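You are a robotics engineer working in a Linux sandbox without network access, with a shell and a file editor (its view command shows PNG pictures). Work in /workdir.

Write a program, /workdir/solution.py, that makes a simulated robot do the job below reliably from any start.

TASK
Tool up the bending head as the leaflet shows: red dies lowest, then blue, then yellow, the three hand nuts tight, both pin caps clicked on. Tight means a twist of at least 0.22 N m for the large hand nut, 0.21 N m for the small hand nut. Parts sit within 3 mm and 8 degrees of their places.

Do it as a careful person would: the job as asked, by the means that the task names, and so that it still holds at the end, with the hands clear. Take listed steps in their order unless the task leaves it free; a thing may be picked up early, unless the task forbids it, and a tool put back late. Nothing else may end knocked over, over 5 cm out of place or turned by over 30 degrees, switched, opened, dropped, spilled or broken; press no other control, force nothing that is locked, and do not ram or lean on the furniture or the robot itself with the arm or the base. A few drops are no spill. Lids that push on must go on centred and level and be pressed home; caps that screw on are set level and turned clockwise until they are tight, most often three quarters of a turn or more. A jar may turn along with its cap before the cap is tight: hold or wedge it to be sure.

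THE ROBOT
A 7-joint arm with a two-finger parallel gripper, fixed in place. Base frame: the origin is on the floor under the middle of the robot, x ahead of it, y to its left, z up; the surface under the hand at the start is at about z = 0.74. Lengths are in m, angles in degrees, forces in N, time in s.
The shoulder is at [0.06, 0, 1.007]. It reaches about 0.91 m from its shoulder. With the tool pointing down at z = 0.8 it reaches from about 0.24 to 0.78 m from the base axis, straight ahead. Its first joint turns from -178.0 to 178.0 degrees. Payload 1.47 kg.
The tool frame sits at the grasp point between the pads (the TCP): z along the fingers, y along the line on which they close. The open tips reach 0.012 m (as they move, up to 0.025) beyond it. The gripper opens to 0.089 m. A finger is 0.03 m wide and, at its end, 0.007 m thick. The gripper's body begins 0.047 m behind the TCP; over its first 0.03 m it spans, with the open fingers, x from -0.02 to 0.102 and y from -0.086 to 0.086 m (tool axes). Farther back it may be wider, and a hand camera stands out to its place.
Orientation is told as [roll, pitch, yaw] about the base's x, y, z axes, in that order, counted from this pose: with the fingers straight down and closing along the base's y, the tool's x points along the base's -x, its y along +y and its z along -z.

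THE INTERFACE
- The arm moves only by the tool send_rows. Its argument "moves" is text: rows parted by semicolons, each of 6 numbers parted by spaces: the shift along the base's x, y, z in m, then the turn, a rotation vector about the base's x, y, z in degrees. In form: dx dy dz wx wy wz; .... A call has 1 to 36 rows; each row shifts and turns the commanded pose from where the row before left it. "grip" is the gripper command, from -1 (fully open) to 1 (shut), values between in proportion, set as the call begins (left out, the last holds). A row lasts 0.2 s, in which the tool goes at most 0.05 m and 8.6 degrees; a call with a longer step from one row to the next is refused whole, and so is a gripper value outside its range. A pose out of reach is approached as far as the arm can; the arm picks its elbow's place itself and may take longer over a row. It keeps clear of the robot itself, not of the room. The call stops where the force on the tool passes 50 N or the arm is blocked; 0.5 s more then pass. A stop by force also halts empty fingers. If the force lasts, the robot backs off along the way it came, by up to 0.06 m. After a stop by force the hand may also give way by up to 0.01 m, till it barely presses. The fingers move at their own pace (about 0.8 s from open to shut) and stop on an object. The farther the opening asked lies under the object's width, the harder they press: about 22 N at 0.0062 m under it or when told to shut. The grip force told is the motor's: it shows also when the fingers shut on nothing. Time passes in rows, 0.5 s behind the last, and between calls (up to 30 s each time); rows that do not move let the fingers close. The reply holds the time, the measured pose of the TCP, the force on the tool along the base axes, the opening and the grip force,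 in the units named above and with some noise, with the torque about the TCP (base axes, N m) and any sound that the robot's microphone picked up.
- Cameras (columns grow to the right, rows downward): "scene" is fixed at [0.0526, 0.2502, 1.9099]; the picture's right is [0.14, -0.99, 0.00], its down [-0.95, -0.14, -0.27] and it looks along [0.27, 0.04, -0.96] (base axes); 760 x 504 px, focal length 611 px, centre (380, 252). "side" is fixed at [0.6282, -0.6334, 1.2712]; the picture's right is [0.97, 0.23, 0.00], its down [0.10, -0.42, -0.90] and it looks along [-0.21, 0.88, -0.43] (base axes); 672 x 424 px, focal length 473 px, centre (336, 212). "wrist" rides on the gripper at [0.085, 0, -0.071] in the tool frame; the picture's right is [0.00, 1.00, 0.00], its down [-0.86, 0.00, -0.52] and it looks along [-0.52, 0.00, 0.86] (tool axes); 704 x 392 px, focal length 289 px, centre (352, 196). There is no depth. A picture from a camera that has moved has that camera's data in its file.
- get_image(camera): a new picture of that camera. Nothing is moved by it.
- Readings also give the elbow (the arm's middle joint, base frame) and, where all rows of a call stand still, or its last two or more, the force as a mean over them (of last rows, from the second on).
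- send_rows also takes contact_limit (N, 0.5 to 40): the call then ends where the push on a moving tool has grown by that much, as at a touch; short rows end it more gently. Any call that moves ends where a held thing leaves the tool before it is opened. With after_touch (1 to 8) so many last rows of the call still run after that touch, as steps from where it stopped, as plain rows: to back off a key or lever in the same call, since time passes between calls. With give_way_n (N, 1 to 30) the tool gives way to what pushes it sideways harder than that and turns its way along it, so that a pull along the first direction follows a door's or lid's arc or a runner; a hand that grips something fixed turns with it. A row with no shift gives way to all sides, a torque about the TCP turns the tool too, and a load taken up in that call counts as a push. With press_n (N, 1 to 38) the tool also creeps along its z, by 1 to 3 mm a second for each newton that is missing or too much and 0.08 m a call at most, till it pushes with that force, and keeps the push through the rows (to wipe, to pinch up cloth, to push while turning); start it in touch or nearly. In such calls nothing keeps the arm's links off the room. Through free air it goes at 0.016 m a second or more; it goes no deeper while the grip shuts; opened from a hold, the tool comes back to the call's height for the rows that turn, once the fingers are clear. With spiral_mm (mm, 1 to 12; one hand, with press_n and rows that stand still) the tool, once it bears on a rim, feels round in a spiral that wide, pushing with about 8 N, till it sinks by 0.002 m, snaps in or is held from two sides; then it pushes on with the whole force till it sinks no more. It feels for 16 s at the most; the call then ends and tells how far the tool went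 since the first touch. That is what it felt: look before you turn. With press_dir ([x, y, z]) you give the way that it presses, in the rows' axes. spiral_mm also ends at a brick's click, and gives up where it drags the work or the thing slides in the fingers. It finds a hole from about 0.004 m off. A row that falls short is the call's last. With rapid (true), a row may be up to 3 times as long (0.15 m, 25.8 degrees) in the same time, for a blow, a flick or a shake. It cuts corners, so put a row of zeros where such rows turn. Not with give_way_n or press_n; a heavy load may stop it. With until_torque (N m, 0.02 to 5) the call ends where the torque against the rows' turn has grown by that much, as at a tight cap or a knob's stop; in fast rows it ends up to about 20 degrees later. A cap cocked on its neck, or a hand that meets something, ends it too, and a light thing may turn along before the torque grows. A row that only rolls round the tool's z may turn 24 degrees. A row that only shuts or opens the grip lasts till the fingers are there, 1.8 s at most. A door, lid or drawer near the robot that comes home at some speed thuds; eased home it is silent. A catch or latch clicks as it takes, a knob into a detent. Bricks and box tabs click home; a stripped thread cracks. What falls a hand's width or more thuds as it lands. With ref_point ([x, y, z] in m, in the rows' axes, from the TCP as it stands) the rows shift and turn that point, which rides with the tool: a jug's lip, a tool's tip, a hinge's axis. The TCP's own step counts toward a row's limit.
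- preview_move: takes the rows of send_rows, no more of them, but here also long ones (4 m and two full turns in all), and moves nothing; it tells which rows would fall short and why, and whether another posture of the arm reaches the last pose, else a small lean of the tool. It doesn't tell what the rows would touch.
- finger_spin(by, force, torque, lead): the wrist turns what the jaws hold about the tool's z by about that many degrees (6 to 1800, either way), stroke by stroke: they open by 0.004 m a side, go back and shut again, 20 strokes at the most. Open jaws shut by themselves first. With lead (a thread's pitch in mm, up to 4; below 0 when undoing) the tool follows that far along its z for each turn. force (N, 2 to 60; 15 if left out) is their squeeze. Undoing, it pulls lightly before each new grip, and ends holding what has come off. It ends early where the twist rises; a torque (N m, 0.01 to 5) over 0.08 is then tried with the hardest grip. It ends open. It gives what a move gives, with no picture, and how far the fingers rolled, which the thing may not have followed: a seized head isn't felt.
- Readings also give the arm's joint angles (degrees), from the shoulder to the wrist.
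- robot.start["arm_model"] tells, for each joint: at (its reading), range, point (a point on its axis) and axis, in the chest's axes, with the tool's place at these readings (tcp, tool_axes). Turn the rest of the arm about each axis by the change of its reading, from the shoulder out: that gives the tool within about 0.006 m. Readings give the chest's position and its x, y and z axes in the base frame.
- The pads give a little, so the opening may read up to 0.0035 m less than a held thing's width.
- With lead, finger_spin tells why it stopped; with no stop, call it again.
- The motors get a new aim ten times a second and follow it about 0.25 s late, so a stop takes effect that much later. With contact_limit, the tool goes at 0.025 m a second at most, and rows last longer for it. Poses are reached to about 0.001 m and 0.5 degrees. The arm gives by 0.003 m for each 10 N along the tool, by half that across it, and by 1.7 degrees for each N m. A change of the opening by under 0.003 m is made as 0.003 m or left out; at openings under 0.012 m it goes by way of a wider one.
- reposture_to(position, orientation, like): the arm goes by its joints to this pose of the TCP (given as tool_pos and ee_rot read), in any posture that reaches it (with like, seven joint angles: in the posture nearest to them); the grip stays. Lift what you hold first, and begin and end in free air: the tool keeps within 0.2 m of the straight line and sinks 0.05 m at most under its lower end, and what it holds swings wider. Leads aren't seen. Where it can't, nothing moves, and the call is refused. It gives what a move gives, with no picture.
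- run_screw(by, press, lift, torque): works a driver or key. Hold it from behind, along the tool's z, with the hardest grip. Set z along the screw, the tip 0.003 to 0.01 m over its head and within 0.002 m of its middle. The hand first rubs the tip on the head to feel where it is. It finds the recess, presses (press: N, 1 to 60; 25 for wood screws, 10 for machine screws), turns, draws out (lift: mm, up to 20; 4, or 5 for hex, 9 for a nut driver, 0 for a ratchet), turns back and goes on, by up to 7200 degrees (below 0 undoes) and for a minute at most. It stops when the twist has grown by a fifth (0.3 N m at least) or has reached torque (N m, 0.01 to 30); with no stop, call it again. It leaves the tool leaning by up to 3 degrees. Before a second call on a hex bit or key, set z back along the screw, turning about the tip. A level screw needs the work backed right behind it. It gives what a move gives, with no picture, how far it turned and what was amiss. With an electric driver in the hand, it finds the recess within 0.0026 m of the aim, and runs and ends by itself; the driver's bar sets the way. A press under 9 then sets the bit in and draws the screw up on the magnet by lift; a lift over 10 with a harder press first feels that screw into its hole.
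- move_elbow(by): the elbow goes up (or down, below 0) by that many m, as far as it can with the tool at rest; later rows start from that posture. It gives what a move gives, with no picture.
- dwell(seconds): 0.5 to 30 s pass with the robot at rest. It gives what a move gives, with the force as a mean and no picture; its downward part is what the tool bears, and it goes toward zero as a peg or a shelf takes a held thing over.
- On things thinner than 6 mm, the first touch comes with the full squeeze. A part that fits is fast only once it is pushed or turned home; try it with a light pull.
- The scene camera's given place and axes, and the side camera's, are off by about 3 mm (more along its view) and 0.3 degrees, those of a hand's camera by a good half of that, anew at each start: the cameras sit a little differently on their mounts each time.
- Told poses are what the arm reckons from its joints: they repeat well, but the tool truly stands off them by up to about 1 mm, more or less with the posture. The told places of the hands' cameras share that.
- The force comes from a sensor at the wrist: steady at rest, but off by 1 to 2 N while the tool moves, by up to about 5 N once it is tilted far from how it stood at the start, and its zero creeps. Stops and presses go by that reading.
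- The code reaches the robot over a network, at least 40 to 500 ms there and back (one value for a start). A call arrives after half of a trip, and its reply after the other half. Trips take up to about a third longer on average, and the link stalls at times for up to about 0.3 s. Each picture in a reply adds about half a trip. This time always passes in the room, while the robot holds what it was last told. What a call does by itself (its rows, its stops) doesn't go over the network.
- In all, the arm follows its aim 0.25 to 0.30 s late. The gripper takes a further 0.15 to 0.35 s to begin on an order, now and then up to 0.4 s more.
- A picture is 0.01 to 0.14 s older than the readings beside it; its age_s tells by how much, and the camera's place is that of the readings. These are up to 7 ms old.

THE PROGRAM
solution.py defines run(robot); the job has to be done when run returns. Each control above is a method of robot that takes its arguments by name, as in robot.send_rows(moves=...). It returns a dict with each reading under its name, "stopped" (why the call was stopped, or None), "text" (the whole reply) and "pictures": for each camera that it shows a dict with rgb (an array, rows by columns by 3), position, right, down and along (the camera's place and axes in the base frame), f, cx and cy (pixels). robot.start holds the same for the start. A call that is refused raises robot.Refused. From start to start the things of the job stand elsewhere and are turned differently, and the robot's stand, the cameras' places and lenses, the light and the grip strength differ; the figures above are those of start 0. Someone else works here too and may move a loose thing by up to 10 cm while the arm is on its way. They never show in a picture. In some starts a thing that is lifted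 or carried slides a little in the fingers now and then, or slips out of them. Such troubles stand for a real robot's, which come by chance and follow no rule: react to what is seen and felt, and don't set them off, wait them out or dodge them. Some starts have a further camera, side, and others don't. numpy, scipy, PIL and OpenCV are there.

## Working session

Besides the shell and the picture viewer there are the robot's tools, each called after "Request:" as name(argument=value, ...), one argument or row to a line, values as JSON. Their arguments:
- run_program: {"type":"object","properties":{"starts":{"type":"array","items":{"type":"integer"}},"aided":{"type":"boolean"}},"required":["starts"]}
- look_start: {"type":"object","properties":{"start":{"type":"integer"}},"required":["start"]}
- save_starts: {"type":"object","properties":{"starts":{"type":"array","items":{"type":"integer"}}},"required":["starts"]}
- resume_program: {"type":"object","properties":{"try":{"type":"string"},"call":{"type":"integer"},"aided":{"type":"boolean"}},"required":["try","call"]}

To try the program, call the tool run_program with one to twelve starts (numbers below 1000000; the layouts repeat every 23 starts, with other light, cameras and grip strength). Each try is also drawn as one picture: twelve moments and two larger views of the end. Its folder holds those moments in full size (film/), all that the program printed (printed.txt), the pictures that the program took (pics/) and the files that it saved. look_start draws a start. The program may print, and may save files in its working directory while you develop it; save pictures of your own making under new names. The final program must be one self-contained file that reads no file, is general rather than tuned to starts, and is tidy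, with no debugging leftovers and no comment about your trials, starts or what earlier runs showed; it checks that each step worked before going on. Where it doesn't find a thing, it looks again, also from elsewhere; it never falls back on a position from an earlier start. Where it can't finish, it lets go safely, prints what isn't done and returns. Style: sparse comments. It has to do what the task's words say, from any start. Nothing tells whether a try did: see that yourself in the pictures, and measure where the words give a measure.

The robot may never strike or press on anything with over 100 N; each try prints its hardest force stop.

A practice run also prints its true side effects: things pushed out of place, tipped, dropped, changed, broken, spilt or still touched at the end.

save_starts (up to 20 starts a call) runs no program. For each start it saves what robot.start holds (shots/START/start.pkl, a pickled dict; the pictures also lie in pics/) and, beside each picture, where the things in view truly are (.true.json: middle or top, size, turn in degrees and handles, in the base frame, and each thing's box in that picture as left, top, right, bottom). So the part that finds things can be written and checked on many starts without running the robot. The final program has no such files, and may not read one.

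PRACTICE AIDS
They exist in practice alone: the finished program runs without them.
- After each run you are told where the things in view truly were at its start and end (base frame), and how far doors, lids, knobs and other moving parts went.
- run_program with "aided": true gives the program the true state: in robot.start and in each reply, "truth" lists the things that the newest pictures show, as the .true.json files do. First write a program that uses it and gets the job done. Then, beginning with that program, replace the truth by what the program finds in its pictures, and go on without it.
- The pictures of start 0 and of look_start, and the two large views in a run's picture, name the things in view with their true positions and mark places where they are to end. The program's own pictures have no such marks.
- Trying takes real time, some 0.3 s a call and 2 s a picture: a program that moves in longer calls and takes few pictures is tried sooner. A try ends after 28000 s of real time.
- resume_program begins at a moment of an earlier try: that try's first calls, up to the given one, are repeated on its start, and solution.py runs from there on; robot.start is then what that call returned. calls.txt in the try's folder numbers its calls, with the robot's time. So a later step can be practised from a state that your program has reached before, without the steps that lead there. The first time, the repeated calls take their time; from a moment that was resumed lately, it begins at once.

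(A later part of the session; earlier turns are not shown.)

```bash
cd /workdir; sed -n 74,140p runs/027_start43/calls.txt | tr '\n' '|'; echo; ls runs/027_start43/pics | tr '\n' ' ' | head -c 1800; echo; ls runs/027_start41/pics | tail -100 | tr '\n' ' '; cat dev/m.py; cat src/e_parts.py
```

```text
74 161.0 s send_rows|75 162.9 s send_rows|76 165.7 s send_rows|77 167.8 s send_rows|78 169.7 s send_rows|79 169.8 s get_image|80 170.9 s send_rows|81 173.0 s send_rows|82 174.9 s send_rows|83 177.5 s send_rows|84 179.6 s send_rows|85 181.5 s send_rows|86 181.6 s get_image|87 183.5 s send_rows|88 183.6 s get_image|89 185.3 s send_rows|90 185.4 s get_image|91 186.6 s send_rows|92 188.7 s send_rows|93 190.6 s send_rows|94 193.3 s send_rows|95 195.3 s send_rows|96 197.2 s send_rows|97 197.4 s get_image|98 198.5 s send_rows|99 200.6 s send_rows|100 202.4 s send_rows|101 205.1 s send_rows|102 207.2 s send_rows|103 209.1 s send_rows|104 209.2 s get_image|105 210.3 s send_rows|106 212.4 s send_rows|107 214.3 s send_rows|108 217.1 s send_rows|109 219.1 s send_rows|110 221.0 s send_rows|111 221.1 s get_image|112 222.9 s send_rows|113 223.0 s get_image|114 224.8 s send_rows|115 224.9 s get_image|116 226.1 s send_rows|117 228.2 s send_rows|118 230.1 s send_rows|119 232.8 s send_rows|120 234.9 s send_rows|121 236.8 s send_rows|122 236.9 s get_image|123 238.1 s send_rows|124 240.2 s send_rows|125 242.1 s send_rows|126 244.7 s send_rows|127 246.8 s send_rows|128 248.7 s send_rows|129 248.8 s get_image|130 250.0 s send_rows|131 252.1 s send_rows|132 253.9 s send_rows|133 256.4 s send_rows|134 258.5 s send_rows|135 260.4 s send_rows|136 260.6 s get_image|137 262.3 s send_rows|138 262.4 s get_image|139 264.2 s send_rows|140 264.3 s get_image|
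000_scene.json 000_scene.png 000_side.json 000_side.png 000_wrist.json 000_wrist.png 003_scene.json 003_scene.png 004_wrist.json 004_wrist.png 007_wrist.json 007_wrist.png 009_wrist.json 009_wrist.png 012_wrist.json 012_wrist.png 014_wrist.json 014_wrist.png 017_wrist.json 017_wrist.png 019_wrist.json 019_wrist.png 022_wrist.json 022_wrist.png 024_wrist.json 024_wrist.png 027_wrist.json 027_wrist.png 029_wrist.json 029_wrist.png 033_wrist.json 033_wrist.png 036_wrist.json 036_wrist.png 038_wrist.json 038_wrist.png 041_wrist.json 041_wrist.png 043_wrist.json 043_wrist.png 047_wrist.json 047_wrist.png 051_wrist.json 051_wrist.png 056_wrist.json 056_wrist.png 065_wrist.json 065_wrist.png 083_wrist.json 083_wrist.png 092_wrist.json 092_wrist.png 100_wrist.json 100_wrist.png 108_wrist.json 108_wrist.png 110_wrist.json 110_wrist.png 112_wrist.json 112_wrist.png 120_wrist.json 120_wrist.png 128_wrist.json 128_wrist.png 136_wrist.json 136_wrist.png 138_wrist.json 138_wrist.png 141_wrist.json 141_wrist.png 149_wrist.json 149_wrist.png 156_wrist.json 156_wrist.png 164_wrist.json 164_wrist.png 166_wrist.json 166_wrist.png 169_wrist.json 169_wrist.png 176_wrist.json 176_wrist.png 184_wrist.json 184_wrist.png 192_wrist.json 192_wrist.png 194_wrist.json 194_wrist.png 196_wrist.json 196_wrist.png 204_wrist.json 204_wrist.png 211_wrist.json 211_wrist.png 219_wrist.json 219_wrist.png 221_wrist.json 221_wrist.png 223_wrist.json 223_wrist.png 231_wrist.json 231_wrist.png 239_wrist.json 239_wrist.png 246_wrist.json 246_wrist.png 248_wrist.json 248_wrist.png 250_wrist.json 250_wrist.png 258_wrist.json 258_wrist.png 266_wrist.json 266_wrist.png 273_wrist.json 273_wrist.png 275_wrist.json 275_wrist.png 277_wrist.json 277_wrist.png 285_wrist.json 285_wrist.png 292_wrist.json 292_wrist.png 300_
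494_wrist.json 494_wrist.png 497_wrist.json 497_wrist.png 500_wrist.json 500_wrist.png 502_wrist.json 502_wrist.png 504_wrist.json 504_wrist.png 506_wrist.json 506_wrist.png 508_wrist.json 508_wrist.png 511_wrist.json 511_wrist.png 513_wrist.json 513_wrist.png 516_wrist.json 516_wrist.png 518_wrist.json 518_wrist.png 520_wrist.json 520_wrist.png 523_wrist.json 523_wrist.png 525_wrist.json 525_wrist.png 528_wrist.json 528_wrist.png 530_wrist.json 530_wrist.png 533_wrist.json 533_wrist.png 535_wrist.json 535_wrist.png 537_wrist.json 537_wrist.png 539_wrist.json 539_wrist.png 541_wrist.json 541_wrist.png 544_wrist.json 544_wrist.png 547_wrist.json 547_wrist.png 550_wrist.json 550_wrist.png 552_wrist.json 552_wrist.png 554_wrist.json 554_wrist.png 556_wrist.json 556_wrist.png 558_wrist.json 558_wrist.png 561_wrist.json 561_wrist.png 563_wrist.json 563_wrist.png 566_wrist.json 566_wrist.png 568_wrist.json 568_wrist.png 570_wrist.json 570_wrist.png 572_wrist.json 572_wrist.png 575_wrist.json 575_wrist.png 578_wrist.json 578_wrist.png 580_wrist.json 580_wrist.png 583_wrist.json 583_wrist.png 585_wrist.json 585_wrist.png 587_wrist.json 587_wrist.png 589_wrist.json 589_wrist.png 591_wrist.json 591_wrist.png 594_wrist.json 594_wrist.png 596_wrist.json 596_wrist.png 599_wrist.json 599_wrist.png 601_wrist.json 601_wrist.png 604_wrist.json 604_wrist.png 606_wrist.json 606_wrist.png 608_wrist.json 608_wrist.png 611_wrist.json 611_wrist.png import sys,cv2,numpy as np
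# usage: m.py out cols width [crop x0,y0,x1,y1 fractions] files...
out,cols,w=sys.argv[1],int(sys.argv[2]),int(sys.argv[3]); a=sys.argv[4:]; crop=(0,0,1,1)
if ',' in a[0]: crop=list(map(float,a.pop(0).split(',')))
ims=[]
for f in a:
    im=cv2.imread(f); H,W=im.shape[:2]; im=im[int(crop[1]*H):int(crop[3]*H),int(crop[0]*W):int(crop[2]*W)]
    h=int(im.shape[0]*w/im.shape[1]) if not ims else ims[0].shape[0]
    im=cv2.resize(im,(w,h),interpolation=cv2.INTER_AREA if w<im.shape[1] else cv2.INTER_CUBIC); cv2.putText(im,f[-34:],(3,12),0,.42,(255,255,255),1); ims.append(im)
while len(ims)%cols: ims.append(ims[0]*0)
cv2.imwrite(out,np.vstack([np.hstack(ims[i:i+cols]) for i in range(0,len(ims),cols)]))


# ---------------------------------------------------------------- grips and seats

Grip = collections.namedtuple("Grip", "pose width cost skew plain")
Step = collections.namedtuple("Step", "kind seat rim top catch", defaults=[0.0])
TIGHT = {"small hand nut": 0.21, "large hand nut": 0.22}
THREAD_TURNS = 6
MAX_LEAN = 66
STOP_COST = 150
ALIKE_UPSIDE_DOWN = "pin cap", *TIGHT


def plain_grips(kind):
    """Grips from straight above with which an upright part can be fitted."""
    top = THICKNESS.get(kind.split()[0]) or SHAPES[kind].hull[:, 2].max()
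    x, y, width, depth = {"bend die": (-4, 8, 72, 17), "clamp die": (18.5, 0, 42, 15), "wiper die": (0, -5, 32, 15),
                          "pressure die": (0, 5, 32, 14), "tie bar": (29, 0, 28, 11), "drive pin": (0, 0, 18, 17),
                          "pin cap": (0, 0, 18, 12), "small hand nut": (0, 0, 26, 11),
                          "large hand nut": (0, 0, 37, 11)}[family(kind)]
    return [Grip(shift(x, y, top - depth + tip_depth(width)) @ down(heading), width, 0, 0, True) for heading in (0, 180)]


def family(kind):
    return kind.split(" ", 1)[1] if kind.endswith("die") else kind


def pinches(kind):
    """Blocks of the part whose opposite faces can be gripped: axis, extents along x, y and z, and a handicap."""
    z = 0, THICKNESS.get(kind.split()[0], 16)

    def along(y, *spans):
        return [(axis, span, y, z, 12 * (k > 0)) for k, span in enumerate(spans) for axis in (1, 2)]

    def nut(flats, lobes):
        return [(1, (-6, 6), (-flats, flats), (14.6, 26.5), 0), (0, (-lobes, lobes), (-3, 3), (14.6, 26.5), 10)]

    return {"bend die": [(1, (-8, 0), (-28, 44), z, 0), (0, (-28, 8), (31, 61), z, 60), (0, (-28, 28), (-2, 8), z, 120),
                         (2, (-22, 16), (-12, 28), z, 0)],
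            "clamp die": [(1, (0, 26), (-21, 21), z, 0), (0, (-16, 30), (-12, 12), z, 5), (2, (0, 24), (-20, 20), z, 0)],
            "wiper die": [*along((-21, 11), (-18, 16)), (0, (-50, 21), (-21, -9), z, 90)],
            "pressure die": along((-11, 21), (-18, 18), (-45, -15), (15, 45)),
            "tie bar": along((-14, 14), (-18, 18), (-42, -12), (12, 42)),
            "drive pin": [(1, (-2, 2), (-9, 9), (86.5, 107), 0), (1, (-2, 2), (-4, 4), (40, 70), 60)],
            "pin cap": [(1, (-2, 2), (-9, 9), (0, 18), 0)],
            "small hand nut": nut(13, 14), "large hand nut": nut(18.5, 20)}[family(kind)]


def pads_on(block, axis, R, floors):
    """The tool, turned by R, where its pads cover the most of the block with the tips clear of the floors.

    Returns its pose, the share of the faces covered and the width between the pads.
    """
    middle, half = block.mean(1), np.ptp(block, axis=1) / 2
    spans = [(-1, 1) if k == axis else np.linspace(-0.9, 0.9, 7) for k in range(3)]
    faces = np.moveaxis(np.stack(np.meshgrid(*spans, indexing="ij"), -1), axis, 0).reshape(2, -1, 3) * half @ R
    tips = np.mgrid[-14:15:2, 0:1, -16:19].reshape(3, -1).T
    x, _, z = np.moveaxis(faces - tips[:, None, None], -1, 0)
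    covered = (np.abs(x) < 14.5) & (z < -0.5) & (z > -34)
    cover = covered.mean(2).min(1)
    for floor in floors:
        cover *= apply(floor, middle + tips @ R.T)[:, 2] - np.abs(floor[2, :3] @ R) @ (16, half[axis] + 14, 0) > 2
    best = np.argmax(cover - np.abs(tips) @ (0.012, 0, 0.002))
    across = faces[covered[best], 1] if cover[best] else np.zeros(1)
    T = shift(*middle)
    T[:3, :3] = R
    T = T @ shift(*tips[best]) @ shift(0, (across.min() + across.max()) / 2, -tip_depth(np.ptp(across)))
    return T, cover[best], np.ptp(across)


@functools.cache
def grips(kind, start, end):
    """Grips that serve to take the part with one direction down and to put it down with another, or just over that."""
    shape, same, upright = SHAPES[kind], start == end, start == end == UPRIGHT
    found, first, last = plain_grips(kind) if upright else [], shape.resting(start), shape.resting(end)
    rolls = (0, 9, -9, 18, -18, 26, -26) if upright else (0,)
    for (axis, *block, handicap), pitch, roll in itertools.product(pinches(kind), range(-60, 61, 10), rolls):
        y = np.eye(3)[axis]
        z, previous = apply(turn(*y * pitch), unit(start - y * start[axis])), np.eye(4)
        if abs(start[axis]) > 0.6 or abs(end[axis]) > 0.1 or min(z @ start, z @ end) < np.cos(np.radians(MAX_LEAN)):
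            continue
        for ledge, drop in ((0, 0), (8.5, 0)) if same else itertools.product((0, 6), (0, 4, 8)):
            floors = shift(z=-ledge) @ first, shift(z=drop) @ last
            R = np.c_[np.cross(y, z), y, z] @ turn(roll)[:3, :3]
            T, cover, width = pads_on(np.array(block, float), axis, R, floors)
            if cover < 0.28 or (T == previous).all():
                continue
            previous, awkward = T, 2 * (drop + abs(roll)) + 0.6 * abs(pitch) * same + 100 * abs(start[axis])
            cost = 10 + handicap + 40 * (1 - cover) + awkward
            skews = (0, 15, -15, 30, -30, 45, -45) if width < 35 < shape.radius and same and not roll else (0,)
            for pose in (T, T @ turn(z=180)):
                hand = apply(pose, hand_points(round(width + 4)))
                if shape.distance(hand).min() > 0 and min(apply(floor, hand)[:, 2].min() for floor in floors) > 1:
                    found += [Grip(pose, width, cost + 1.5 * abs(skew), skew, False) for skew in skews]
    return found


@functools.cache
def turns_left(kind):
    """For each face that the part can lie on, how often it has to be turned over; awkward turns count for more."""
    turns = {face: 0 if face == UPRIGHT or kind == "drive pin" else np.inf for face in SHAPES[kind].faces}
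    for _, start, end in itertools.product(turns, repeat=3):
        if turns[end] + 1 < turns[start]:
            cost = min((grip.cost for grip in grips(kind, start, end)), default=np.inf)
            turns[start] = min(turns[start], turns[end] + 1 + cost / STOP_COST)
    return turns


def readings(thing):
    """The poses that look the same as the thing's, each with the face that it lies on or else its direction down."""
    shape, pose, found = thing.shape, thing.pose, []
    if shape.folds == 360 and np.hypot(*pose[2, :2]) > 0.05:
        pose = pose @ turn(z=bearing(-pose[2, :2]))
    folds = min(shape.folds, 12)
    for k in range(folds):
        T = pose @ turn(z=360 * k / folds)
        match, face = max((-T[2, :3] @ face, face) for face in shape.faces)
        found.append((match, T, face if match > 0.994 else tuple(-T[2, :3].round(2))))
    return [(T, face) for match, T, face in found if match > max(other[0] for other in found) - 0.1]


def laid_flat(thing, table):
    """The thing's pose, made exact if it nearly lies on one of its faces."""
    for T, face in readings(thing):
        if face in thing.shape.faces:
            rest = thing.shape.resting(face)
            T = flat(*thing.middle[:2], table, yaw_of(T @ inv(rest))) @ rest
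            if abs(apply(T, thing.shape.middle)[2] - thing.middle[2]) < 3.5:
                return T
    return thing.pose


def leaflet_steps():
    """The parts in order with their seats on the head.

    A part meets its guide at rim and is free above top; a snap or a thread catches it that far over its seat.
    """
    def stack(die, place, rim, top):
        floors = PLATE + np.cumsum([0, *THICKNESS.values()])
        return [Step(f"{colour} {die} die", shift(*place, z), rim, top) for colour, z in zip(THICKNESS, floors)]

    return [*stack("bend", SPINDLE, 131.5, 145),
            Step("drive pin", shift(*DRIVE_HOLE, STACK - 86.5), STACK, STACK),
            *stack("clamp", SLOT, 120.5, 121),
            *stack("wiper", SQUARE_POST, 117, 128),
            *stack("pressure", np.mean(PINS, 0), 132.5, 134),
            *[Step("pin cap", shift(*pin, STACK), 132.5, 134, 2.5) for pin in PINS],
            Step("small hand nut", shift(*SQUARE_POST, STACK), 127.5, 128, 8),
            Step("tie bar", flat(*np.array(TIE_POST) / 2, STACK, bearing(TIE_POST)), 131.5, 145),
            *[Step("large hand nut", shift(*post, BAR_TOP), 144.5, 145, 9.5) for post in (SPINDLE, TIE_POST)]]


def gap(points, things):
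    """How near the points come to any of the things."""
    least = 100.0
    for thing in things:
        near = points[np.hypot(*(points[:, :2] - thing.middle[:2]).T) < thing.shape.radius + 65]
        if len(near):
            least = min(least, thing.distance(near).min())
    return least


def overlap(a, b):
    def inside(one, other):
        height = one.middle[2] if one.tipped else one.pose[2, 3] + 6
        return one.distance(np.r_[other.middle[:2], height][None])[0] < min(other.shape.radius, 12) - 3

    return inside(a, b) or inside(b, a)
```

```bash
cd /workdir; P=runs/027_start41/pics; python3 dev/m.py tmp/v1.png 3 560 $P/502_wrist.png $P/504_wrist.png $P/506_wrist.png $P/508_wrist.png $P/511_wrist.png $P/513_wrist.png $P/516_wrist.png $P/518_wrist.png $P/520_wrist.png; P=runs/027_start43/pics; python3 dev/m.py tmp/v2.png 2 700 $P/056_wrist.png $P/065_wrist.png $P/083_wrist.png $P/092_wrist.png; sed -n 440,555p runs/027_start41/calls.txt | awk '{printf "%s:%s ", $1,$4}'
```

```text
440:send_rows 441:send_rows 442:get_image 443:send_rows 444:get_image 445:send_rows 446:reposture_to 447:get_image 448:send_rows 449:get_image 450:send_rows 451:get_image 452:send_rows 453:get_image 454:send_rows 455:get_image 456:send_rows 457:send_rows 458:get_image 459:send_rows 460:get_image 461:send_rows 462:reposture_to 463:get_image 464:send_rows 465:get_image 466:send_rows 467:get_image 468:send_rows 469:get_image 470:send_rows 471:get_image 472:send_rows 473:send_rows 474:get_image 475:send_rows 476:get_image 477:send_rows 478:reposture_to 479:get_image 480:send_rows 481:get_image 482:send_rows 483:get_image 484:send_rows 485:get_image 486:send_rows 487:get_image 488:send_rows 489:send_rows 490:get_image 491:send_rows 492:get_image 493:send_rows 494:reposture_to 495:get_image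 496:send_rows 497:get_image 498:send_rows 499:get_image 500:send_rows 501:get_image 502:send_rows 503:get_image 504:send_rows 505:send_rows 506:get_image 507:send_rows 508:get_image 509:send_rows 510:reposture_to 511:get_image 512:send_rows 513:get_image 514:send_rows 515:get_image 516:send_rows 517:get_image 518:send_rows 519:get_image 520:send_rows 521:send_rows 522:get_image 523:send_rows 524:get_image 525:send_rows 526:reposture_to 527:get_image 528:send_rows 529:get_image 530:send_rows 531:get_image 532:send_rows 533:get_image 534:send_rows 535:get_image 536:send_rows 537:send_rows 538:get_image 539:send_rows 540:get_image 541:send_rows 542:reposture_to 543:get_image 544:send_rows 545:get_image 546:send_rows 547:get_image 548:send_rows 549:get_image 550:send_rows 551:get_image 552:send_rows 553:send_rows 554:get_image 555:send_rows 
```

View /workdir/tmp/v1.png

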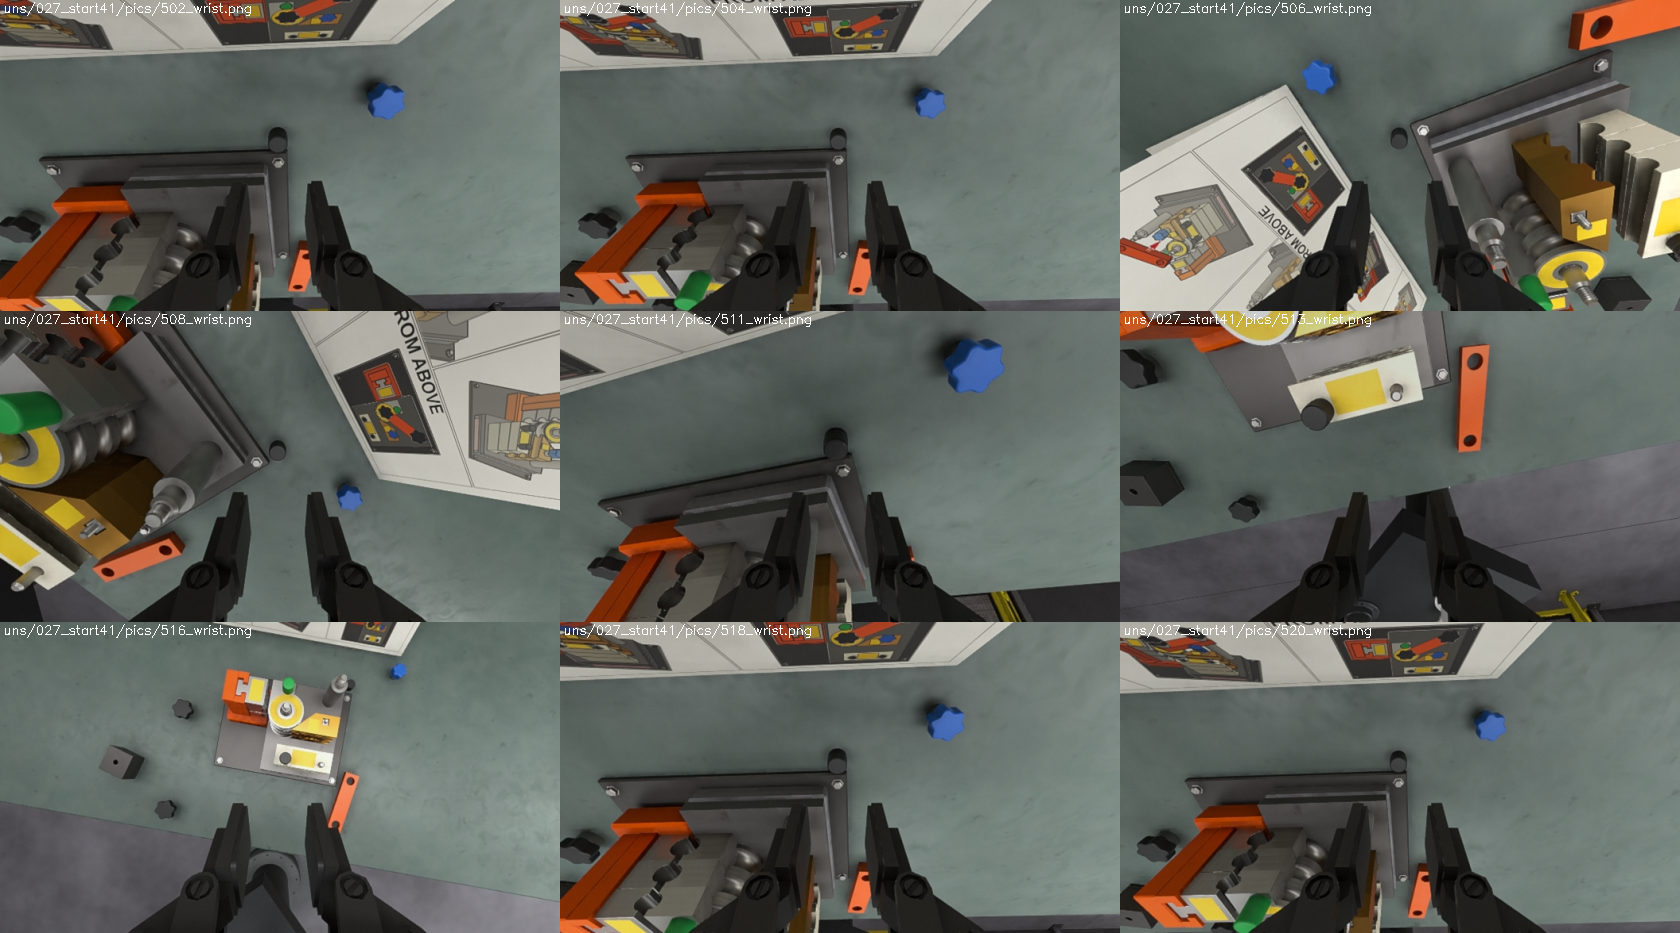

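View /workdir/tmp/v2.png

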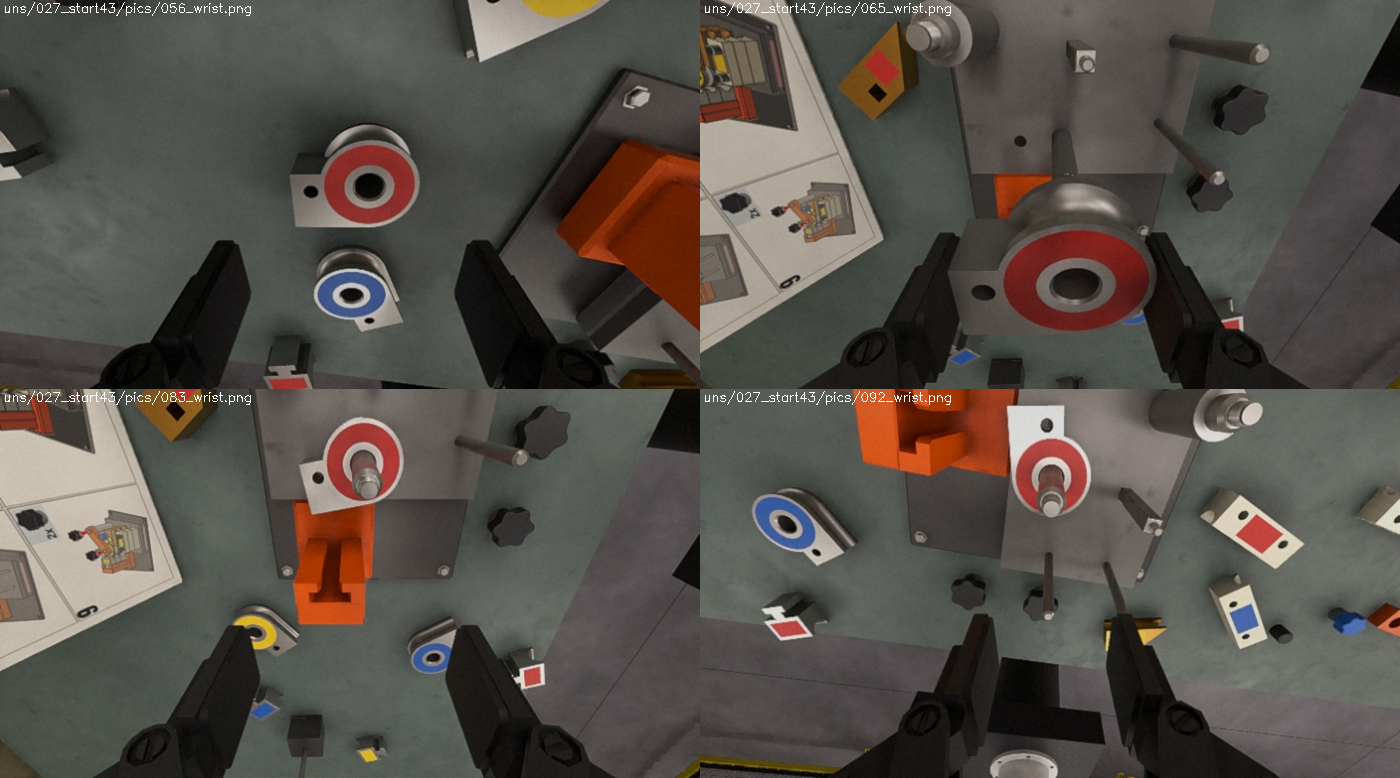

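```bash
cd /workdir; grep -n "PLATE\|TIE_POST\|SLOT\|SPINDLE\|DRIVE_HOLE" src/a_geom.py | head -30; sed -n '/^def head_shape/,/^def /p' src/a_geom.py | head -60; cat src/c_vision.py; cat dev/rep.py
```

```text
239:PLATE, STACK, BAR_TOP = 40.0, 118.0, 134.0
240:SPINDLE, DRIVE_HOLE, SQUARE_POST, TIE_POST = (0, 0), (-3, 33), (64, -7), (75, 55)
242:SLOT = (-66, 23)
250:    for box, z in ((rect(-128, 123.2, -103.3, 88.3), 8.5), (rect(-31.9, 101.7, -95.7, 75.7), PLATE),
257:    s.uprights(holder[[0, 1, 2, 9, 10, 11]], PLATE, 118, 8)
261:    s.rod(*SPINDLE, 7.95, PLATE, 131.5, 6)
262:    s.rod(*TIE_POST, 12.9, PLATE, 118.2, 6)
263:    s.circle(*TIE_POST, 12.9, 118.2, 24)
264:    s.rod(*TIE_POST, 7.95, STACK, 131.5)
265:    for post in (SPINDLE, TIE_POST):
270:    s.uprights(square, PLATE, 116.8)
271:    s.prism(square, PLATE, 116.8)
275:        s.rod(*pin, 3.92, PLATE, 131.7, 6)
277:    s.circle(*DRIVE_HOLE, 4.85, PLATE)
295:        s.circle(*DRIVE_HOLE, 4.2, z)
def head_shape():
    """Origin under the spindle, x toward the square post, y toward the leaflet."""
    s = Shape()
    for box, z in ((rect(-128, 123.2, -103.3, 88.3), 8.5), (rect(-31.9, 101.7, -95.7, 75.7), PLATE),
                   (rect(-111.9, -32.4, -12.2, 58.1), 37.4)):
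        s.outline(box, z, 9)
        s.prism(box, 0, z)
    half = [(-101.6, 24), (-66.5, 24), (-66.5, 6.5), (-73.5, 6.5), (-73.5, 14.5), (-82.2, 14.5)]
    holder = np.array(half + [(x, -y) for x, y in half[::-1]]) + (0, 23)
    s.outline(holder, 120.5, 4)
    s.uprights(holder[[0, 1, 2, 9, 10, 11]], PLATE, 118, 8)
    for box in ((-101.6, -82.2, -1, 47), (-101.6, -66.5, 37.5, 47), (-101.6, -66.5, -1, 8.5),
                (-73.5, -66.5, 29.5, 47), (-73.5, -66.5, -1, 16.5)):
        s.prism(rect(*box), 0, 120.5)
    s.rod(*SPINDLE, 7.95, PLATE, 131.5, 6)
    s.rod(*TIE_POST, 12.9, PLATE, 118.2, 6)
    s.circle(*TIE_POST, 12.9, 118.2, 24)
    s.rod(*TIE_POST, 7.95, STACK, 131.5)
    for post in (SPINDLE, TIE_POST):
        s.circle(*post, 7.95, 131.5)
        s.circle(*post, 4, 144.6)
        s.rod(*post, 4.2, 131, 144.6)
    square = rect(-4.7, 4.7, -4.7, 4.7) + SQUARE_POST
    s.uprights(square, PLATE, 116.8)
    s.prism(square, PLATE, 116.8)
    s.rod(*SQUARE_POST, 2.2, 116, 127.6)
    s.circle(*SQUARE_POST, 1.95, 127.6, 8)
    for pin in PINS:
        s.rod(*pin, 3.92, PLATE, 131.7, 6)
        s.circle(*pin, 2.5, 133.2, 8)
    s.circle(*DRIVE_HOLE, 4.85, PLATE)
    s.underside()
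    for corners in s.corners[:3]:
        s.outline(corners[:4, :2], 0 if corners[:, 2].max() < 9 else 8.5, 9)
    s.probe("orange", np.vstack([rect(-97, -87, 4, 42), rect(-96, -88, 16, 30)]), 120.5)
    s.probe("orange", rect(-55, -40, -6, 52), 37.4)
    s.probe("orange", np.vstack([rect(-110, -50, -85, -45), rect(10, 90, -50, 30)]), 24, -0.9)
    return s


def bend_shape(colour):


# ---------------------------------------------------------------- pictures

class View:
    """A picture with its camera's pose (x right, y down, z along)."""

    def __init__(self, picture, opening=None):
        self.rgb, self.f = picture["rgb"], picture["f"]
        self.centre = np.array([picture["cx"], picture["cy"]]) - 0.5
        self.pose = shift(*np.array(picture["position"]) * 1000)
        self.pose[:3, :3] = Rotation.from_matrix(np.c_[picture["right"], picture["down"], picture["along"]]).as_matrix()
        self.image = cv2.GaussianBlur(self.rgb.astype(np.float32), (0, 0), 0.6)
        self.blocked = np.ones(self.rgb.shape[:2], np.uint8)
        self.blocked[3:-3, 3:-3] = 0
        if opening is not None:
            for box in finger_boxes(opening, 7):
                hull = cv2.convexHull(self.pixels(apply(inv(LENS), box)).round().astype(np.int32))
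                cv2.fillConvexPoly(self.blocked, hull, 1)
            self.blocked = cv2.dilate(self.blocked, np.ones((7, 7), np.uint8))

    def pixels(self, seen):
        return seen[..., :2] / np.maximum(seen[..., 2:], 1) * self.f + self.centre

    def project(self, points):
        return self.pixels(apply(inv(self.pose), points))

    def on_plane(self, pixels, z):
        rays = (pixels - self.centre) / self.f @ self.pose[:3, :2].T + self.pose[:3, 2]
        return self.pose[:3, 3] + rays * (z - self.pose[2, 3]) / np.minimum(rays[..., 2:], -1e-3)

    def open_at(self, pixels):
        u, v = np.clip(pixels.round(), 0, np.array(self.blocked.shape[::-1]) - 1).astype(int).T
        return self.blocked[v, u] == 0

    def samples(self, shape, T, screens=()):
        """The shape's visible edge samples: points in its own frame, pixels, directions in the picture."""
        eye = apply(inv(T), self.pose[:3, 3])
        across = unit(raised((shape.points - eye)[:, 1::-1] * (-1, 1), 0))
        points = shape.points + across * shape.radii[:, None]
        pixels = self.project(apply(T, points))
        along = unit(self.project(apply(T, points + 0.1 * shape.tangents)) - pixels)
        seen = shape.usual & self.open_at(pixels) & ~shape.hides(points, eye)
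        for screen in screens:
            seen &= ~screen.hides(apply(T, points), self.pose[:3, 3])
        return points[seen], pixels[seen], along[seen]

    def discount(self, things):
        """Leave out the edges that belong to known things."""
        for _, pixels, along in [self.samples(thing.shape.whole, thing.pose, things) for thing in things]:
            cv2.polylines(self.blocked, np.stack([pixels - 7 * along, pixels + 7 * along], 1).astype(np.int32), False, 1, 5)
        return self

    def edges(self, pixels, along, reach):
        """For each sample the likeliest edge across it: place, normal and strength."""
        normal = along[:, ::-1] * (-1, 1)
        steps = np.arange(-reach - 1, reach + 1.01, 0.5)
        grid = pixels[:, None] + steps[:, None] * normal[:, None]
        profile = sum(cv2.remap(self.image, (grid + k * along[:, None]).astype(np.float32), None, cv2.INTER_CUBIC,
                                borderMode=cv2.BORDER_REPLICATE) for k in (-1, 0, 1)) / 3
        slope = np.linalg.norm(profile[:, 2:] - profile[:, :-2], axis=2)
        inner, steps = slope[:, 1:-1], steps[2:-2]
        merit = inner * ((inner >= slope[:, 2:]) & (inner >= slope[:, :-2])) * np.exp(-(steps / reach) ** 2)
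        row, best = np.arange(len(pixels)), merit.argmax(1)
        a, b, c = (slope[row, best + k] for k in range(3))
        offset = steps[best] + np.clip(0.25 * (a - c) / np.minimum(a - 2 * b + c, -1e-6), -0.5, 0.5)
        return pixels + offset[:, None] * normal, normal, np.where(merit.max(1) > 0, b, 0)


def align(shape, T, views, freedom, reaches=(4, 3, 2, 1.5, 1.5), screens=(), lens_freedom=None):
    """Fit the shape's pose to the edges in the views; freedom is the prior spread along the outer axes.

    Returns the pose, the share of samples that lie on an edge, and the step found for the camera's mount.
    """
    spread = np.maximum(np.r_[freedom, np.zeros(6) if lens_freedom is None else lens_freedom], 1e-9)
    free, x, share = np.flatnonzero(spread > 1e-6), np.zeros(12), 0.0
    for reach in reaches:
        found = []
        for view in views:
            mounted = view.pose
            view.pose = mounted @ nudge(np.eye(4), x[6:])
            points, pixels, along = view.samples(shape, nudge(T, x), screens)
            view.pose = mounted
            if len(points):
                found.append((view, points, *view.edges(pixels, along, reach)))
        if sum(len(f[1]) for f in found) < 12:
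            return T, 0.0, np.zeros(6)
        strength = np.concatenate([f[4] for f in found])

        def misfit(x):
            pose, lens = nudge(T, x), nudge(np.eye(4), x[6:])
            return np.concatenate([((view.pixels(apply(inv(view.pose @ lens) @ pose, points)) - at) * normal).sum(1)
                                   for view, points, at, normal, _ in found])

        for _ in range(3):
            r = misfit(x)
            J = np.array([(misfit(x + 0.01 * np.eye(12)[k]) - r) / 0.01 for k in free]).T
            weight = np.clip((strength - 4) / 16, 0, 1) ** 2 / (1 + (r / max(0.3, reach / 4)) ** 2)
            prior = 1 / spread[free] ** 2
            x[free] -= np.linalg.solve(J.T * weight @ J + np.diag(prior), J.T * weight @ r + prior * x[free])
        share = float(np.mean((np.abs(misfit(x)) < 0.8) & (strength > 5)))
    return nudge(T, x), share, x[6:]
import sys,os; sys.path.insert(0,'/workdir/dev')
from data import *
from dbg import overlay
g=load(sorted(f for f in os.listdir('/workdir/src') if f.endswith('.py'))); globals().update(g)
def job(run,tag):
    d,a,st,n=pickle.load(open(f'/workdir/runs/{run}/state_{tag}.pkl','rb'))
    j=Job(type('R',(),dict(start=st))); j.arm.__dict__.update(a)
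    dec=lambda v:Thing(*v[1:]) if isinstance(v,tuple) and v[0]=='T' else [dec(x) for x in v] if isinstance(v,list) else {k:dec(x) for k,x in v.items()} if type(v) is dict else v
    j.__dict__.update({k:dec(v) for k,v in d.items()}); j.head=j.fixed[0]; return j
def pics(run):
    out={}
    for n,cam,png,pose,f,c,op,tool,held in pickle.load(open(f'/workdir/runs/{run}/pics.pkl','rb')):
        out[n]=(png,pose,f,c,op if cam=='wrist' else None,tool,held)
    return out
def mkview(p):
    png,pose,f,c,op=p[:5]
    return View(dict(rgb=cv2.imdecode(png,1),f=f,cx=c[0]+.5,cy=c[1]+.5,position=pose[:3,3]/1000,right=pose[:3,0],down=pose[:3,1],along=pose[:3,2]),op)
def ab(t): return ''.join(w[0] for w in t.kind.split())
```

```bash
cd /workdir; cat src/d_search.py; grep -n "class Thing" -A32 src/*.py | cut -c1-170
```

```text
# ---------------------------------------------------------------- finding things

def ramp(value, low, high):
    return np.clip((value - low) / (high - low), 0, 1)


class Thing:
    def __init__(self, kind, pose, score=1.0, tipped=False):
        self.kind, self.shape, self.pose, self.score, self.tipped = kind, SHAPES[kind], pose, score, tipped

    @property
    def hull(self):
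        return apply(self.pose, self.shape.hull)

    @property
    def middle(self):
        return apply(self.pose, self.shape.middle)

    def distance(self, points):
        return self.shape.distance(apply(inv(self.pose), points))

    def hides(self, points, eye):
        back = inv(self.pose)
        return self.shape.hides(apply(back, points), apply(back, eye))


class Plan:
    """A picture redrawn as if seen straight from above, with maps of its colours and edge directions."""

    PITCH = 1.5
    HUES = {"red": (0, 9, 0.3), "orange": (18, 7, 0.4), "brass": (46, 18, 0.2), "yellow": (54, 11, 0.25),
            "green": (133, 17, 0.3), "blue": (221, 14, 0.25)}

    def __init__(self, view, centre, reach):
        self.view, self.eye, self.z = view, view.pose[:3, 3], centre[2]
        self.corner = np.array(centre[:2]) - reach
        steps = np.arange(0, 2 * reach, self.PITCH)
        grid = np.stack(np.broadcast_arrays(self.corner[0] + steps, self.corner[1] + steps[:, None], self.z), -1)
        pixels = view.project(grid).astype(np.float32)
        blur = 0.4 * self.PITCH * view.f / (self.eye[2] - self.z)
        image = cv2.remap(cv2.GaussianBlur(view.rgb.astype(np.float32), (0, 0), max(blur, 0.3)), pixels, None,
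                          cv2.INTER_LINEAR)
        self.open = cv2.remap(view.blocked, pixels, None, cv2.INTER_NEAREST, borderValue=1) == 0
        self.open[[0, -1]] = self.open[:, [0, -1]] = False
        self.image, self.colours = image, self.classify(image)
        slope = cv2.Sobel(image, -1, 1, 0, scale=1 / 8) + 1j * cv2.Sobel(image, -1, 0, 1, scale=1 / 8)
        field = (slope ** 2).sum(2) / ((np.abs(slope) ** 2).sum(2) + 60)
        field *= self.open
        self.field = cv2.GaussianBlur(field.real, (0, 0), 0.9) + 1j * cv2.GaussianBlur(field.imag, (0, 0), 0.9)

    def classify(self, image):
        hue, saturation, value = cv2.split(cv2.cvtColor(image, cv2.COLOR_RGB2HSV))
        maps = {name: ramp(np.abs(wrap(hue - middle)), span + 5, span) * ramp(saturation, least - 0.05, least + 0.08)
                * ramp(value, 40, 70) for name, (middle, span, least) in self.HUES.items()}
        grey = self.open & (saturation < 0.3) & (value > 50) & (value < 190)
        if not grey.any():
            grey = ~grey
        tint = cv2.GaussianBlur((image @ np.float32([-0.5, 1, -0.5])) / (value + 10), (0, 0), 1.2)
        table = (grey & (tint > np.percentile(tint[grey], 85) - 0.045)).astype(np.float32)
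        level = ((cv2.blur(value * table, (55, 55)) + 0.02 * np.median(value[table > 0]))
                 / (cv2.blur(table, (55, 55)) + 0.02))
        maps["table"] = table * ramp(value / level, 0.6, 0.75)
        maps["dark"] = ramp(value / level, 0.95, 0.85) * ramp(saturation, 0.45, 0.35) * (1 - 0.5 * maps["table"])
        maps["paper"] = ramp(value / level, 1.15, 1.3) * ramp(saturation, 0.35, 0.25)
        return maps

    def cells(self, origins, points):
        scale = (self.eye[2] - self.z) / np.maximum(self.eye[2] - points[:, 2], 1)
        at = (origins[:, None] + points[:, :2] - self.eye[:2]) * scale[:, None] + self.eye[:2] - self.corner
        u, v = np.clip(at / self.PITCH + 0.5, 0, len(self.open) - 1).astype(int).transpose(2, 0, 1)
        return v, u

    def shows(self, thing, screens):
        """Whether all of the thing would be in plain sight."""
        corners = apply(thing.pose, thing.shape.points[thing.shape.top_samples])
        hidden = [screen.hides(corners, self.eye).any() for screen in screens if screen is not thing]
        return self.open[self.cells(np.zeros((1, 2)), corners)].all() and not any(hidden)

    def colour_match(self, probes, origins, T):
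        match = np.ones(len(origins))
        for colour, points, share in probes:
            cells = self.cells(origins, apply(T, points))
            seen, shown = self.open[cells], self.colours[colour][cells]
            found = ((shown if share > 0 else 1 - shown) * seen).sum(1) / np.maximum(seen.sum(1), len(points) / 2)
            match *= np.minimum(found / abs(share), 1)
        return match

    def edge_match(self, shape, origins, T):
        top = shape.top_samples
        cells = self.cells(origins, apply(T, shape.points[top]))
        along = shape.tangents[top] @ T[:2, :3].T @ (1, 1j)
        seen = self.open[cells]
        return -((self.field[cells] * along.conj() ** 2).real * seen).sum(1) / np.maximum(seen.sum(1), 0.7 * len(top))

    def guesses(self, shape, z, count):
        """The likeliest upright poses of the shape on a surface at height z."""
        colour, (key, *_), _ = shape.probes[0]
        stride = 4 if shape.radius > 150 else 2 if shape.radius > 25 else 1
        v, u = np.nonzero((self.colours[colour] * self.open)[::stride, ::stride] > 0.45)
        spots = self.corner + np.c_[u, v] * stride * self.PITCH
        spots = self.eye[:2] + (spots - self.eye[:2]) * (self.eye[2] - z - key[2]) / (self.eye[2] - self.z)
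        found = [np.zeros((0, 4))]
        for yaw in np.arange(0, 360 / shape.folds, np.clip(300 / shape.radius, 2, 8)):
            T = flat(0, 0, z, yaw)
            origins = spots - apply(T, key)[:2]
            match = self.colour_match(shape.probes, origins, T)
            origins, match = origins[match > 0.55], match[match > 0.55]
            found.append(np.c_[origins, np.full(len(match), yaw), match * self.edge_match(shape, origins, T)])
        found, poses = np.vstack(found), []
        while len(found) and len(poses) < count:
            x, y, yaw, score = found[found[:, 3].argmax()]
            if score < 0.08:
                break
            poses.append(flat(x, y, z, yaw))
            found = found[(np.hypot(found[:, 0] - x, found[:, 1] - y) > 0.4 * shape.radius)
                          | (np.abs(wrap(found[:, 2] - yaw, 360 / shape.folds)) > 40)]
        return poses

    def find(self, kind, z, count=2, screens=()):
        """Sightings of this kind of thing, the best first."""
        shape, things = SHAPES[kind], []
        for T in self.guesses(shape, z, count):
            marks = apply(T, shape.probes[0][1])
            if any(screen.hides(marks, self.eye).mean() > 0.5 for screen in screens):
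                continue
            wide = np.clip(3.5 * self.view.f / np.linalg.norm(T[:3, 3] - self.eye), 2, 8)
            T, share, _ = align(shape, T, [self.view], (4, 4, 0, 0, 0, 5 * (shape.folds < 360)),
                                (wide, (wide + 2) / 2, 2, 1.5), screens)
            place, turned = T[None, :2, 3], flat(0, 0, z, yaw_of(T))
            edges = ramp(self.edge_match(shape, place, turned)[0], 0, 0.45)
            things.append(Thing(kind, T, share * edges * self.colour_match(shape.probes, place, turned)[0]))
        return sorted(things, key=lambda thing: -thing.score)

    def outline_match(self, shape, T, shifts, lifts):
        """For each lift and shift of the pose, how many edge samples lie along edges, less those that don't."""
        points, pixels, along = self.view.samples(shape, T)
        stride = len(points) // 70 + 1
        along = unit(self.view.on_plane(pixels + along, self.z) - self.view.on_plane(pixels, self.z))
        points, along = apply(T, points[::stride]), along[::stride, :2] @ (1, 1j)
        return stride * (np.array([-(self.field[self.cells(shifts, points + (0, 0, lift))] @ along.conj() ** 2).real
                                   for lift in lifts]) - 0.2 * len(points))

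    def body_match(self, shape, T):
        """How far the main solid shows its own colour, or at least not the table's, and a die its label on top only."""
        probes = [(shape.colour or "table", shape.core, 0.5 if shape.colour else -0.5)]
        (colour, label, _), up = shape.probes[0], T[:3, 2] @ unit(self.eye - T[:3, 3])
        if colour != shape.colour and abs(up) > 0.4:
            probes.append((colour, label, 0.3) if up > 0 else (colour, label * (1, 1, 0), -0.7))
        return self.colour_match(probes, np.zeros((1, 2)), T)[0]

    def patches(self, odd, things):
        """Middles and half sizes of the odd patches outside the things' outlines, the largest first."""
        known = np.zeros(odd.shape, np.uint8)
        for thing in things:
            for corners in thing.shape.corners:
                v, u = self.cells(np.zeros((1, 2)), apply(thing.pose, corners))
                cv2.fillConvexPoly(known, cv2.convexHull(np.c_[u[0], v[0]].astype(np.int32)), 1)
        odd = (odd & self.open & (self.colours["table"] < 0.5) & (cv2.dilate(known, np.ones((7, 7))) == 0)).astype(np.uint8)
        odd = cv2.morphologyEx(cv2.morphologyEx(odd, cv2.MORPH_OPEN, np.ones((3, 3))), cv2.MORPH_CLOSE, np.ones((7, 7)))
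        boxes = cv2.connectedComponentsWithStats(cv2.morphologyEx(odd, cv2.MORPH_OPEN, np.ones((4, 4))))[2][1:]
        return [(np.r_[self.corner + (box[:2] + box[2:4] / 2) * self.PITCH, self.z], box[2:4].max() * self.PITCH / 2)
                for box in sorted(boxes, key=lambda box: -box[4]) if box[4] * self.PITCH ** 2 > 110]

    def bench(self):
        """The cells within the outline of the bench top."""
        table = (self.colours["table"] * self.open > 0.5).astype(np.uint8)
        table = cv2.morphologyEx(table, cv2.MORPH_OPEN, np.ones((9, 9)))
        if table.any():
            cv2.fillConvexPoly(table, cv2.convexHull(cv2.findNonZero(table)), 1)
        return table > 0

    def changed(self, before):
        """The cells that look different from an earlier plan of the same view."""
        both = self.open & before.open
        old = before.image * np.median(self.image[both] / np.maximum(before.image[both], 1), 0)
        beyond = np.maximum(self.image - cv2.dilate(old, np.ones((3, 3))), cv2.erode(old, np.ones((3, 3))) - self.image)
        return both & (beyond > 7 + 0.07 * old).any(2)


def lying_poses(shape, place):
    """Every way for the shape to lie on a surface at this place."""
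    step = np.clip(300 / shape.radius, 5, 12)
    return [flat(*place, yaw) @ rest for face, rest in zip(shape.faces, map(shape.resting, shape.faces))
            for yaw in np.arange(0, 360 / shape.folds if abs(face[2]) == 1 else 360, step)]


def leaning_poses(shape, place):
    """Poses of the shape turned every way, touching a surface at this place."""
    faces = {tuple(unit(np.array(face, float)).round(3)) for face in itertools.product((-3, -1, 0, 1, 3), repeat=3)
             if any(face) and (shape.folds < 6 or face[1] == 0 and face[0] >= 0)}
    return [flat(*place, yaw) @ rest for rest in map(shape.resting, faces) for yaw in range(0, 360, 15)]


def best_fit(kind, plans, poses, span, lifts, screens, count=16):
    """The thing of this kind that explains the most edges, from among these poses shifted by up to span and lifted."""
    shape, views, steps = SHAPES[kind].whole, [plan.view for plan in plans], np.arange(-span, span + 1, 3.0)
    shifts = np.array(list(itertools.product(steps, steps)))
    rough = []
    for T in poses:
        match = sum(plan.outline_match(shape, T, shifts, lifts) for plan in plans)
        lift, at = np.unravel_index(match.argmax(), match.shape)
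        rough.append((match.max(), shift(*shifts[at], lifts[lift]) @ T))
    starts = []
    for _, T in sorted(rough, key=lambda item: -item[0]):
        if len(starts) < count and all(np.linalg.norm(between(T, other)[3:]) > 15 for other in starts):
            starts.append(T)

    def refined(T, freedom, reaches):
        T, share, _ = align(shape, T, views, freedom, reaches, screens)
        shown, in_all = (sum(len(view.samples(shape, T, by)[0]) for view in views) for by in (screens, ()))
        share *= ramp(np.mean([plan.body_match(shape, T) for plan in plans]), 0, 0.5) * ramp(shown / (in_all + 1), 0, 0.6)
        share *= not any(np.mean(screen.distance(apply(T, shape.core)) < -1) > 0.3 for screen in screens)
        return (share - 0.3) * shown ** 0.7, T, share

    level, free = ((3, 3, 0.3, 0.3, 0.3, 4), (5, 3, 2, 1.5)), ((4, 4, 4, 8, 8, 6), (7, 5, 4, 3, 2, 1.5, 1.5))
    fits = sorted((refined(T, *(free if len(lifts) > 1 else level)) for T in starts), key=lambda fit: -fit[0])
    if len(views) > 1:
        fits += [refined(T, *free) for _, T, _ in fits[:count // 4]]
    _, T, share = max(fits, key=lambda fit: fit[0])
    return Thing(kind, T, share)
src/d_search.py:9:class Thing:
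src/d_search.py-10-    def __init__(self, kind, pose, score=1.0, tipped=False):
src/d_search.py-11-        self.kind, self.shape, self.pose, self.score, self.tipped = kind, SHAPES[kind], pose, score, tipped
src/d_search.py-12-
src/d_search.py-13-    @property
src/d_search.py-14-    def hull(self):
src/d_search.py-15-        return apply(self.pose, self.shape.hull)
src/d_search.py-16-
src/d_search.py-17-    @property
src/d_search.py-18-    def middle(self):
src/d_search.py-19-        return apply(self.pose, self.shape.middle)
src/d_search.py-20-
src/d_search.py-21-    def distance(self, points):
src/d_search.py-22-        return self.shape.distance(apply(inv(self.pose), points))
src/d_search.py-23-
src/d_search.py-24-    def hides(self, points, eye):
src/d_search.py-25-        back = inv(self.pose)
src/d_search.py-26-        return self.shape.hides(apply(back, points), apply(back, eye))
src/d_search.py-27-
src/d_search.py-28-
src/d_search.py-29-class Plan:
src/d_search.py-30-    """A picture redrawn as if seen straight from above, with maps of its colours and edge directions."""
src/d_search.py-31-
src/d_search.py-32-    PITCH = 1.5
src/d_search.py-33-    HUES = {"red": (0, 9, 0.3), "orange": (18, 7, 0.4), "brass": (46, 18, 0.2), "yellow": (54, 11, 0.25),
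src/d_search.py-34-            "green": (133, 17, 0.3), "blue": (221, 14, 0.25)}
src/d_search.py-35-
src/d_search.py-36-    def __init__(self, view, centre, reach):
src/d_search.py-37-        self.view, self.eye, self.z = view, view.pose[:3, 3], centre[2]
src/d_search.py-38-        self.corner = np.array(centre[:2]) - reach
src/d_search.py-39-        steps = np.arange(0, 2 * reach, self.PITCH)
src/d_search.py-40-        grid = np.stack(np.broadcast_arrays(self.corner[0] + steps, self.corner[1] + steps[:, None], self.z), -1)
src/d_search.py-41-        pixels = view.project(grid).astype(np.float32)
```

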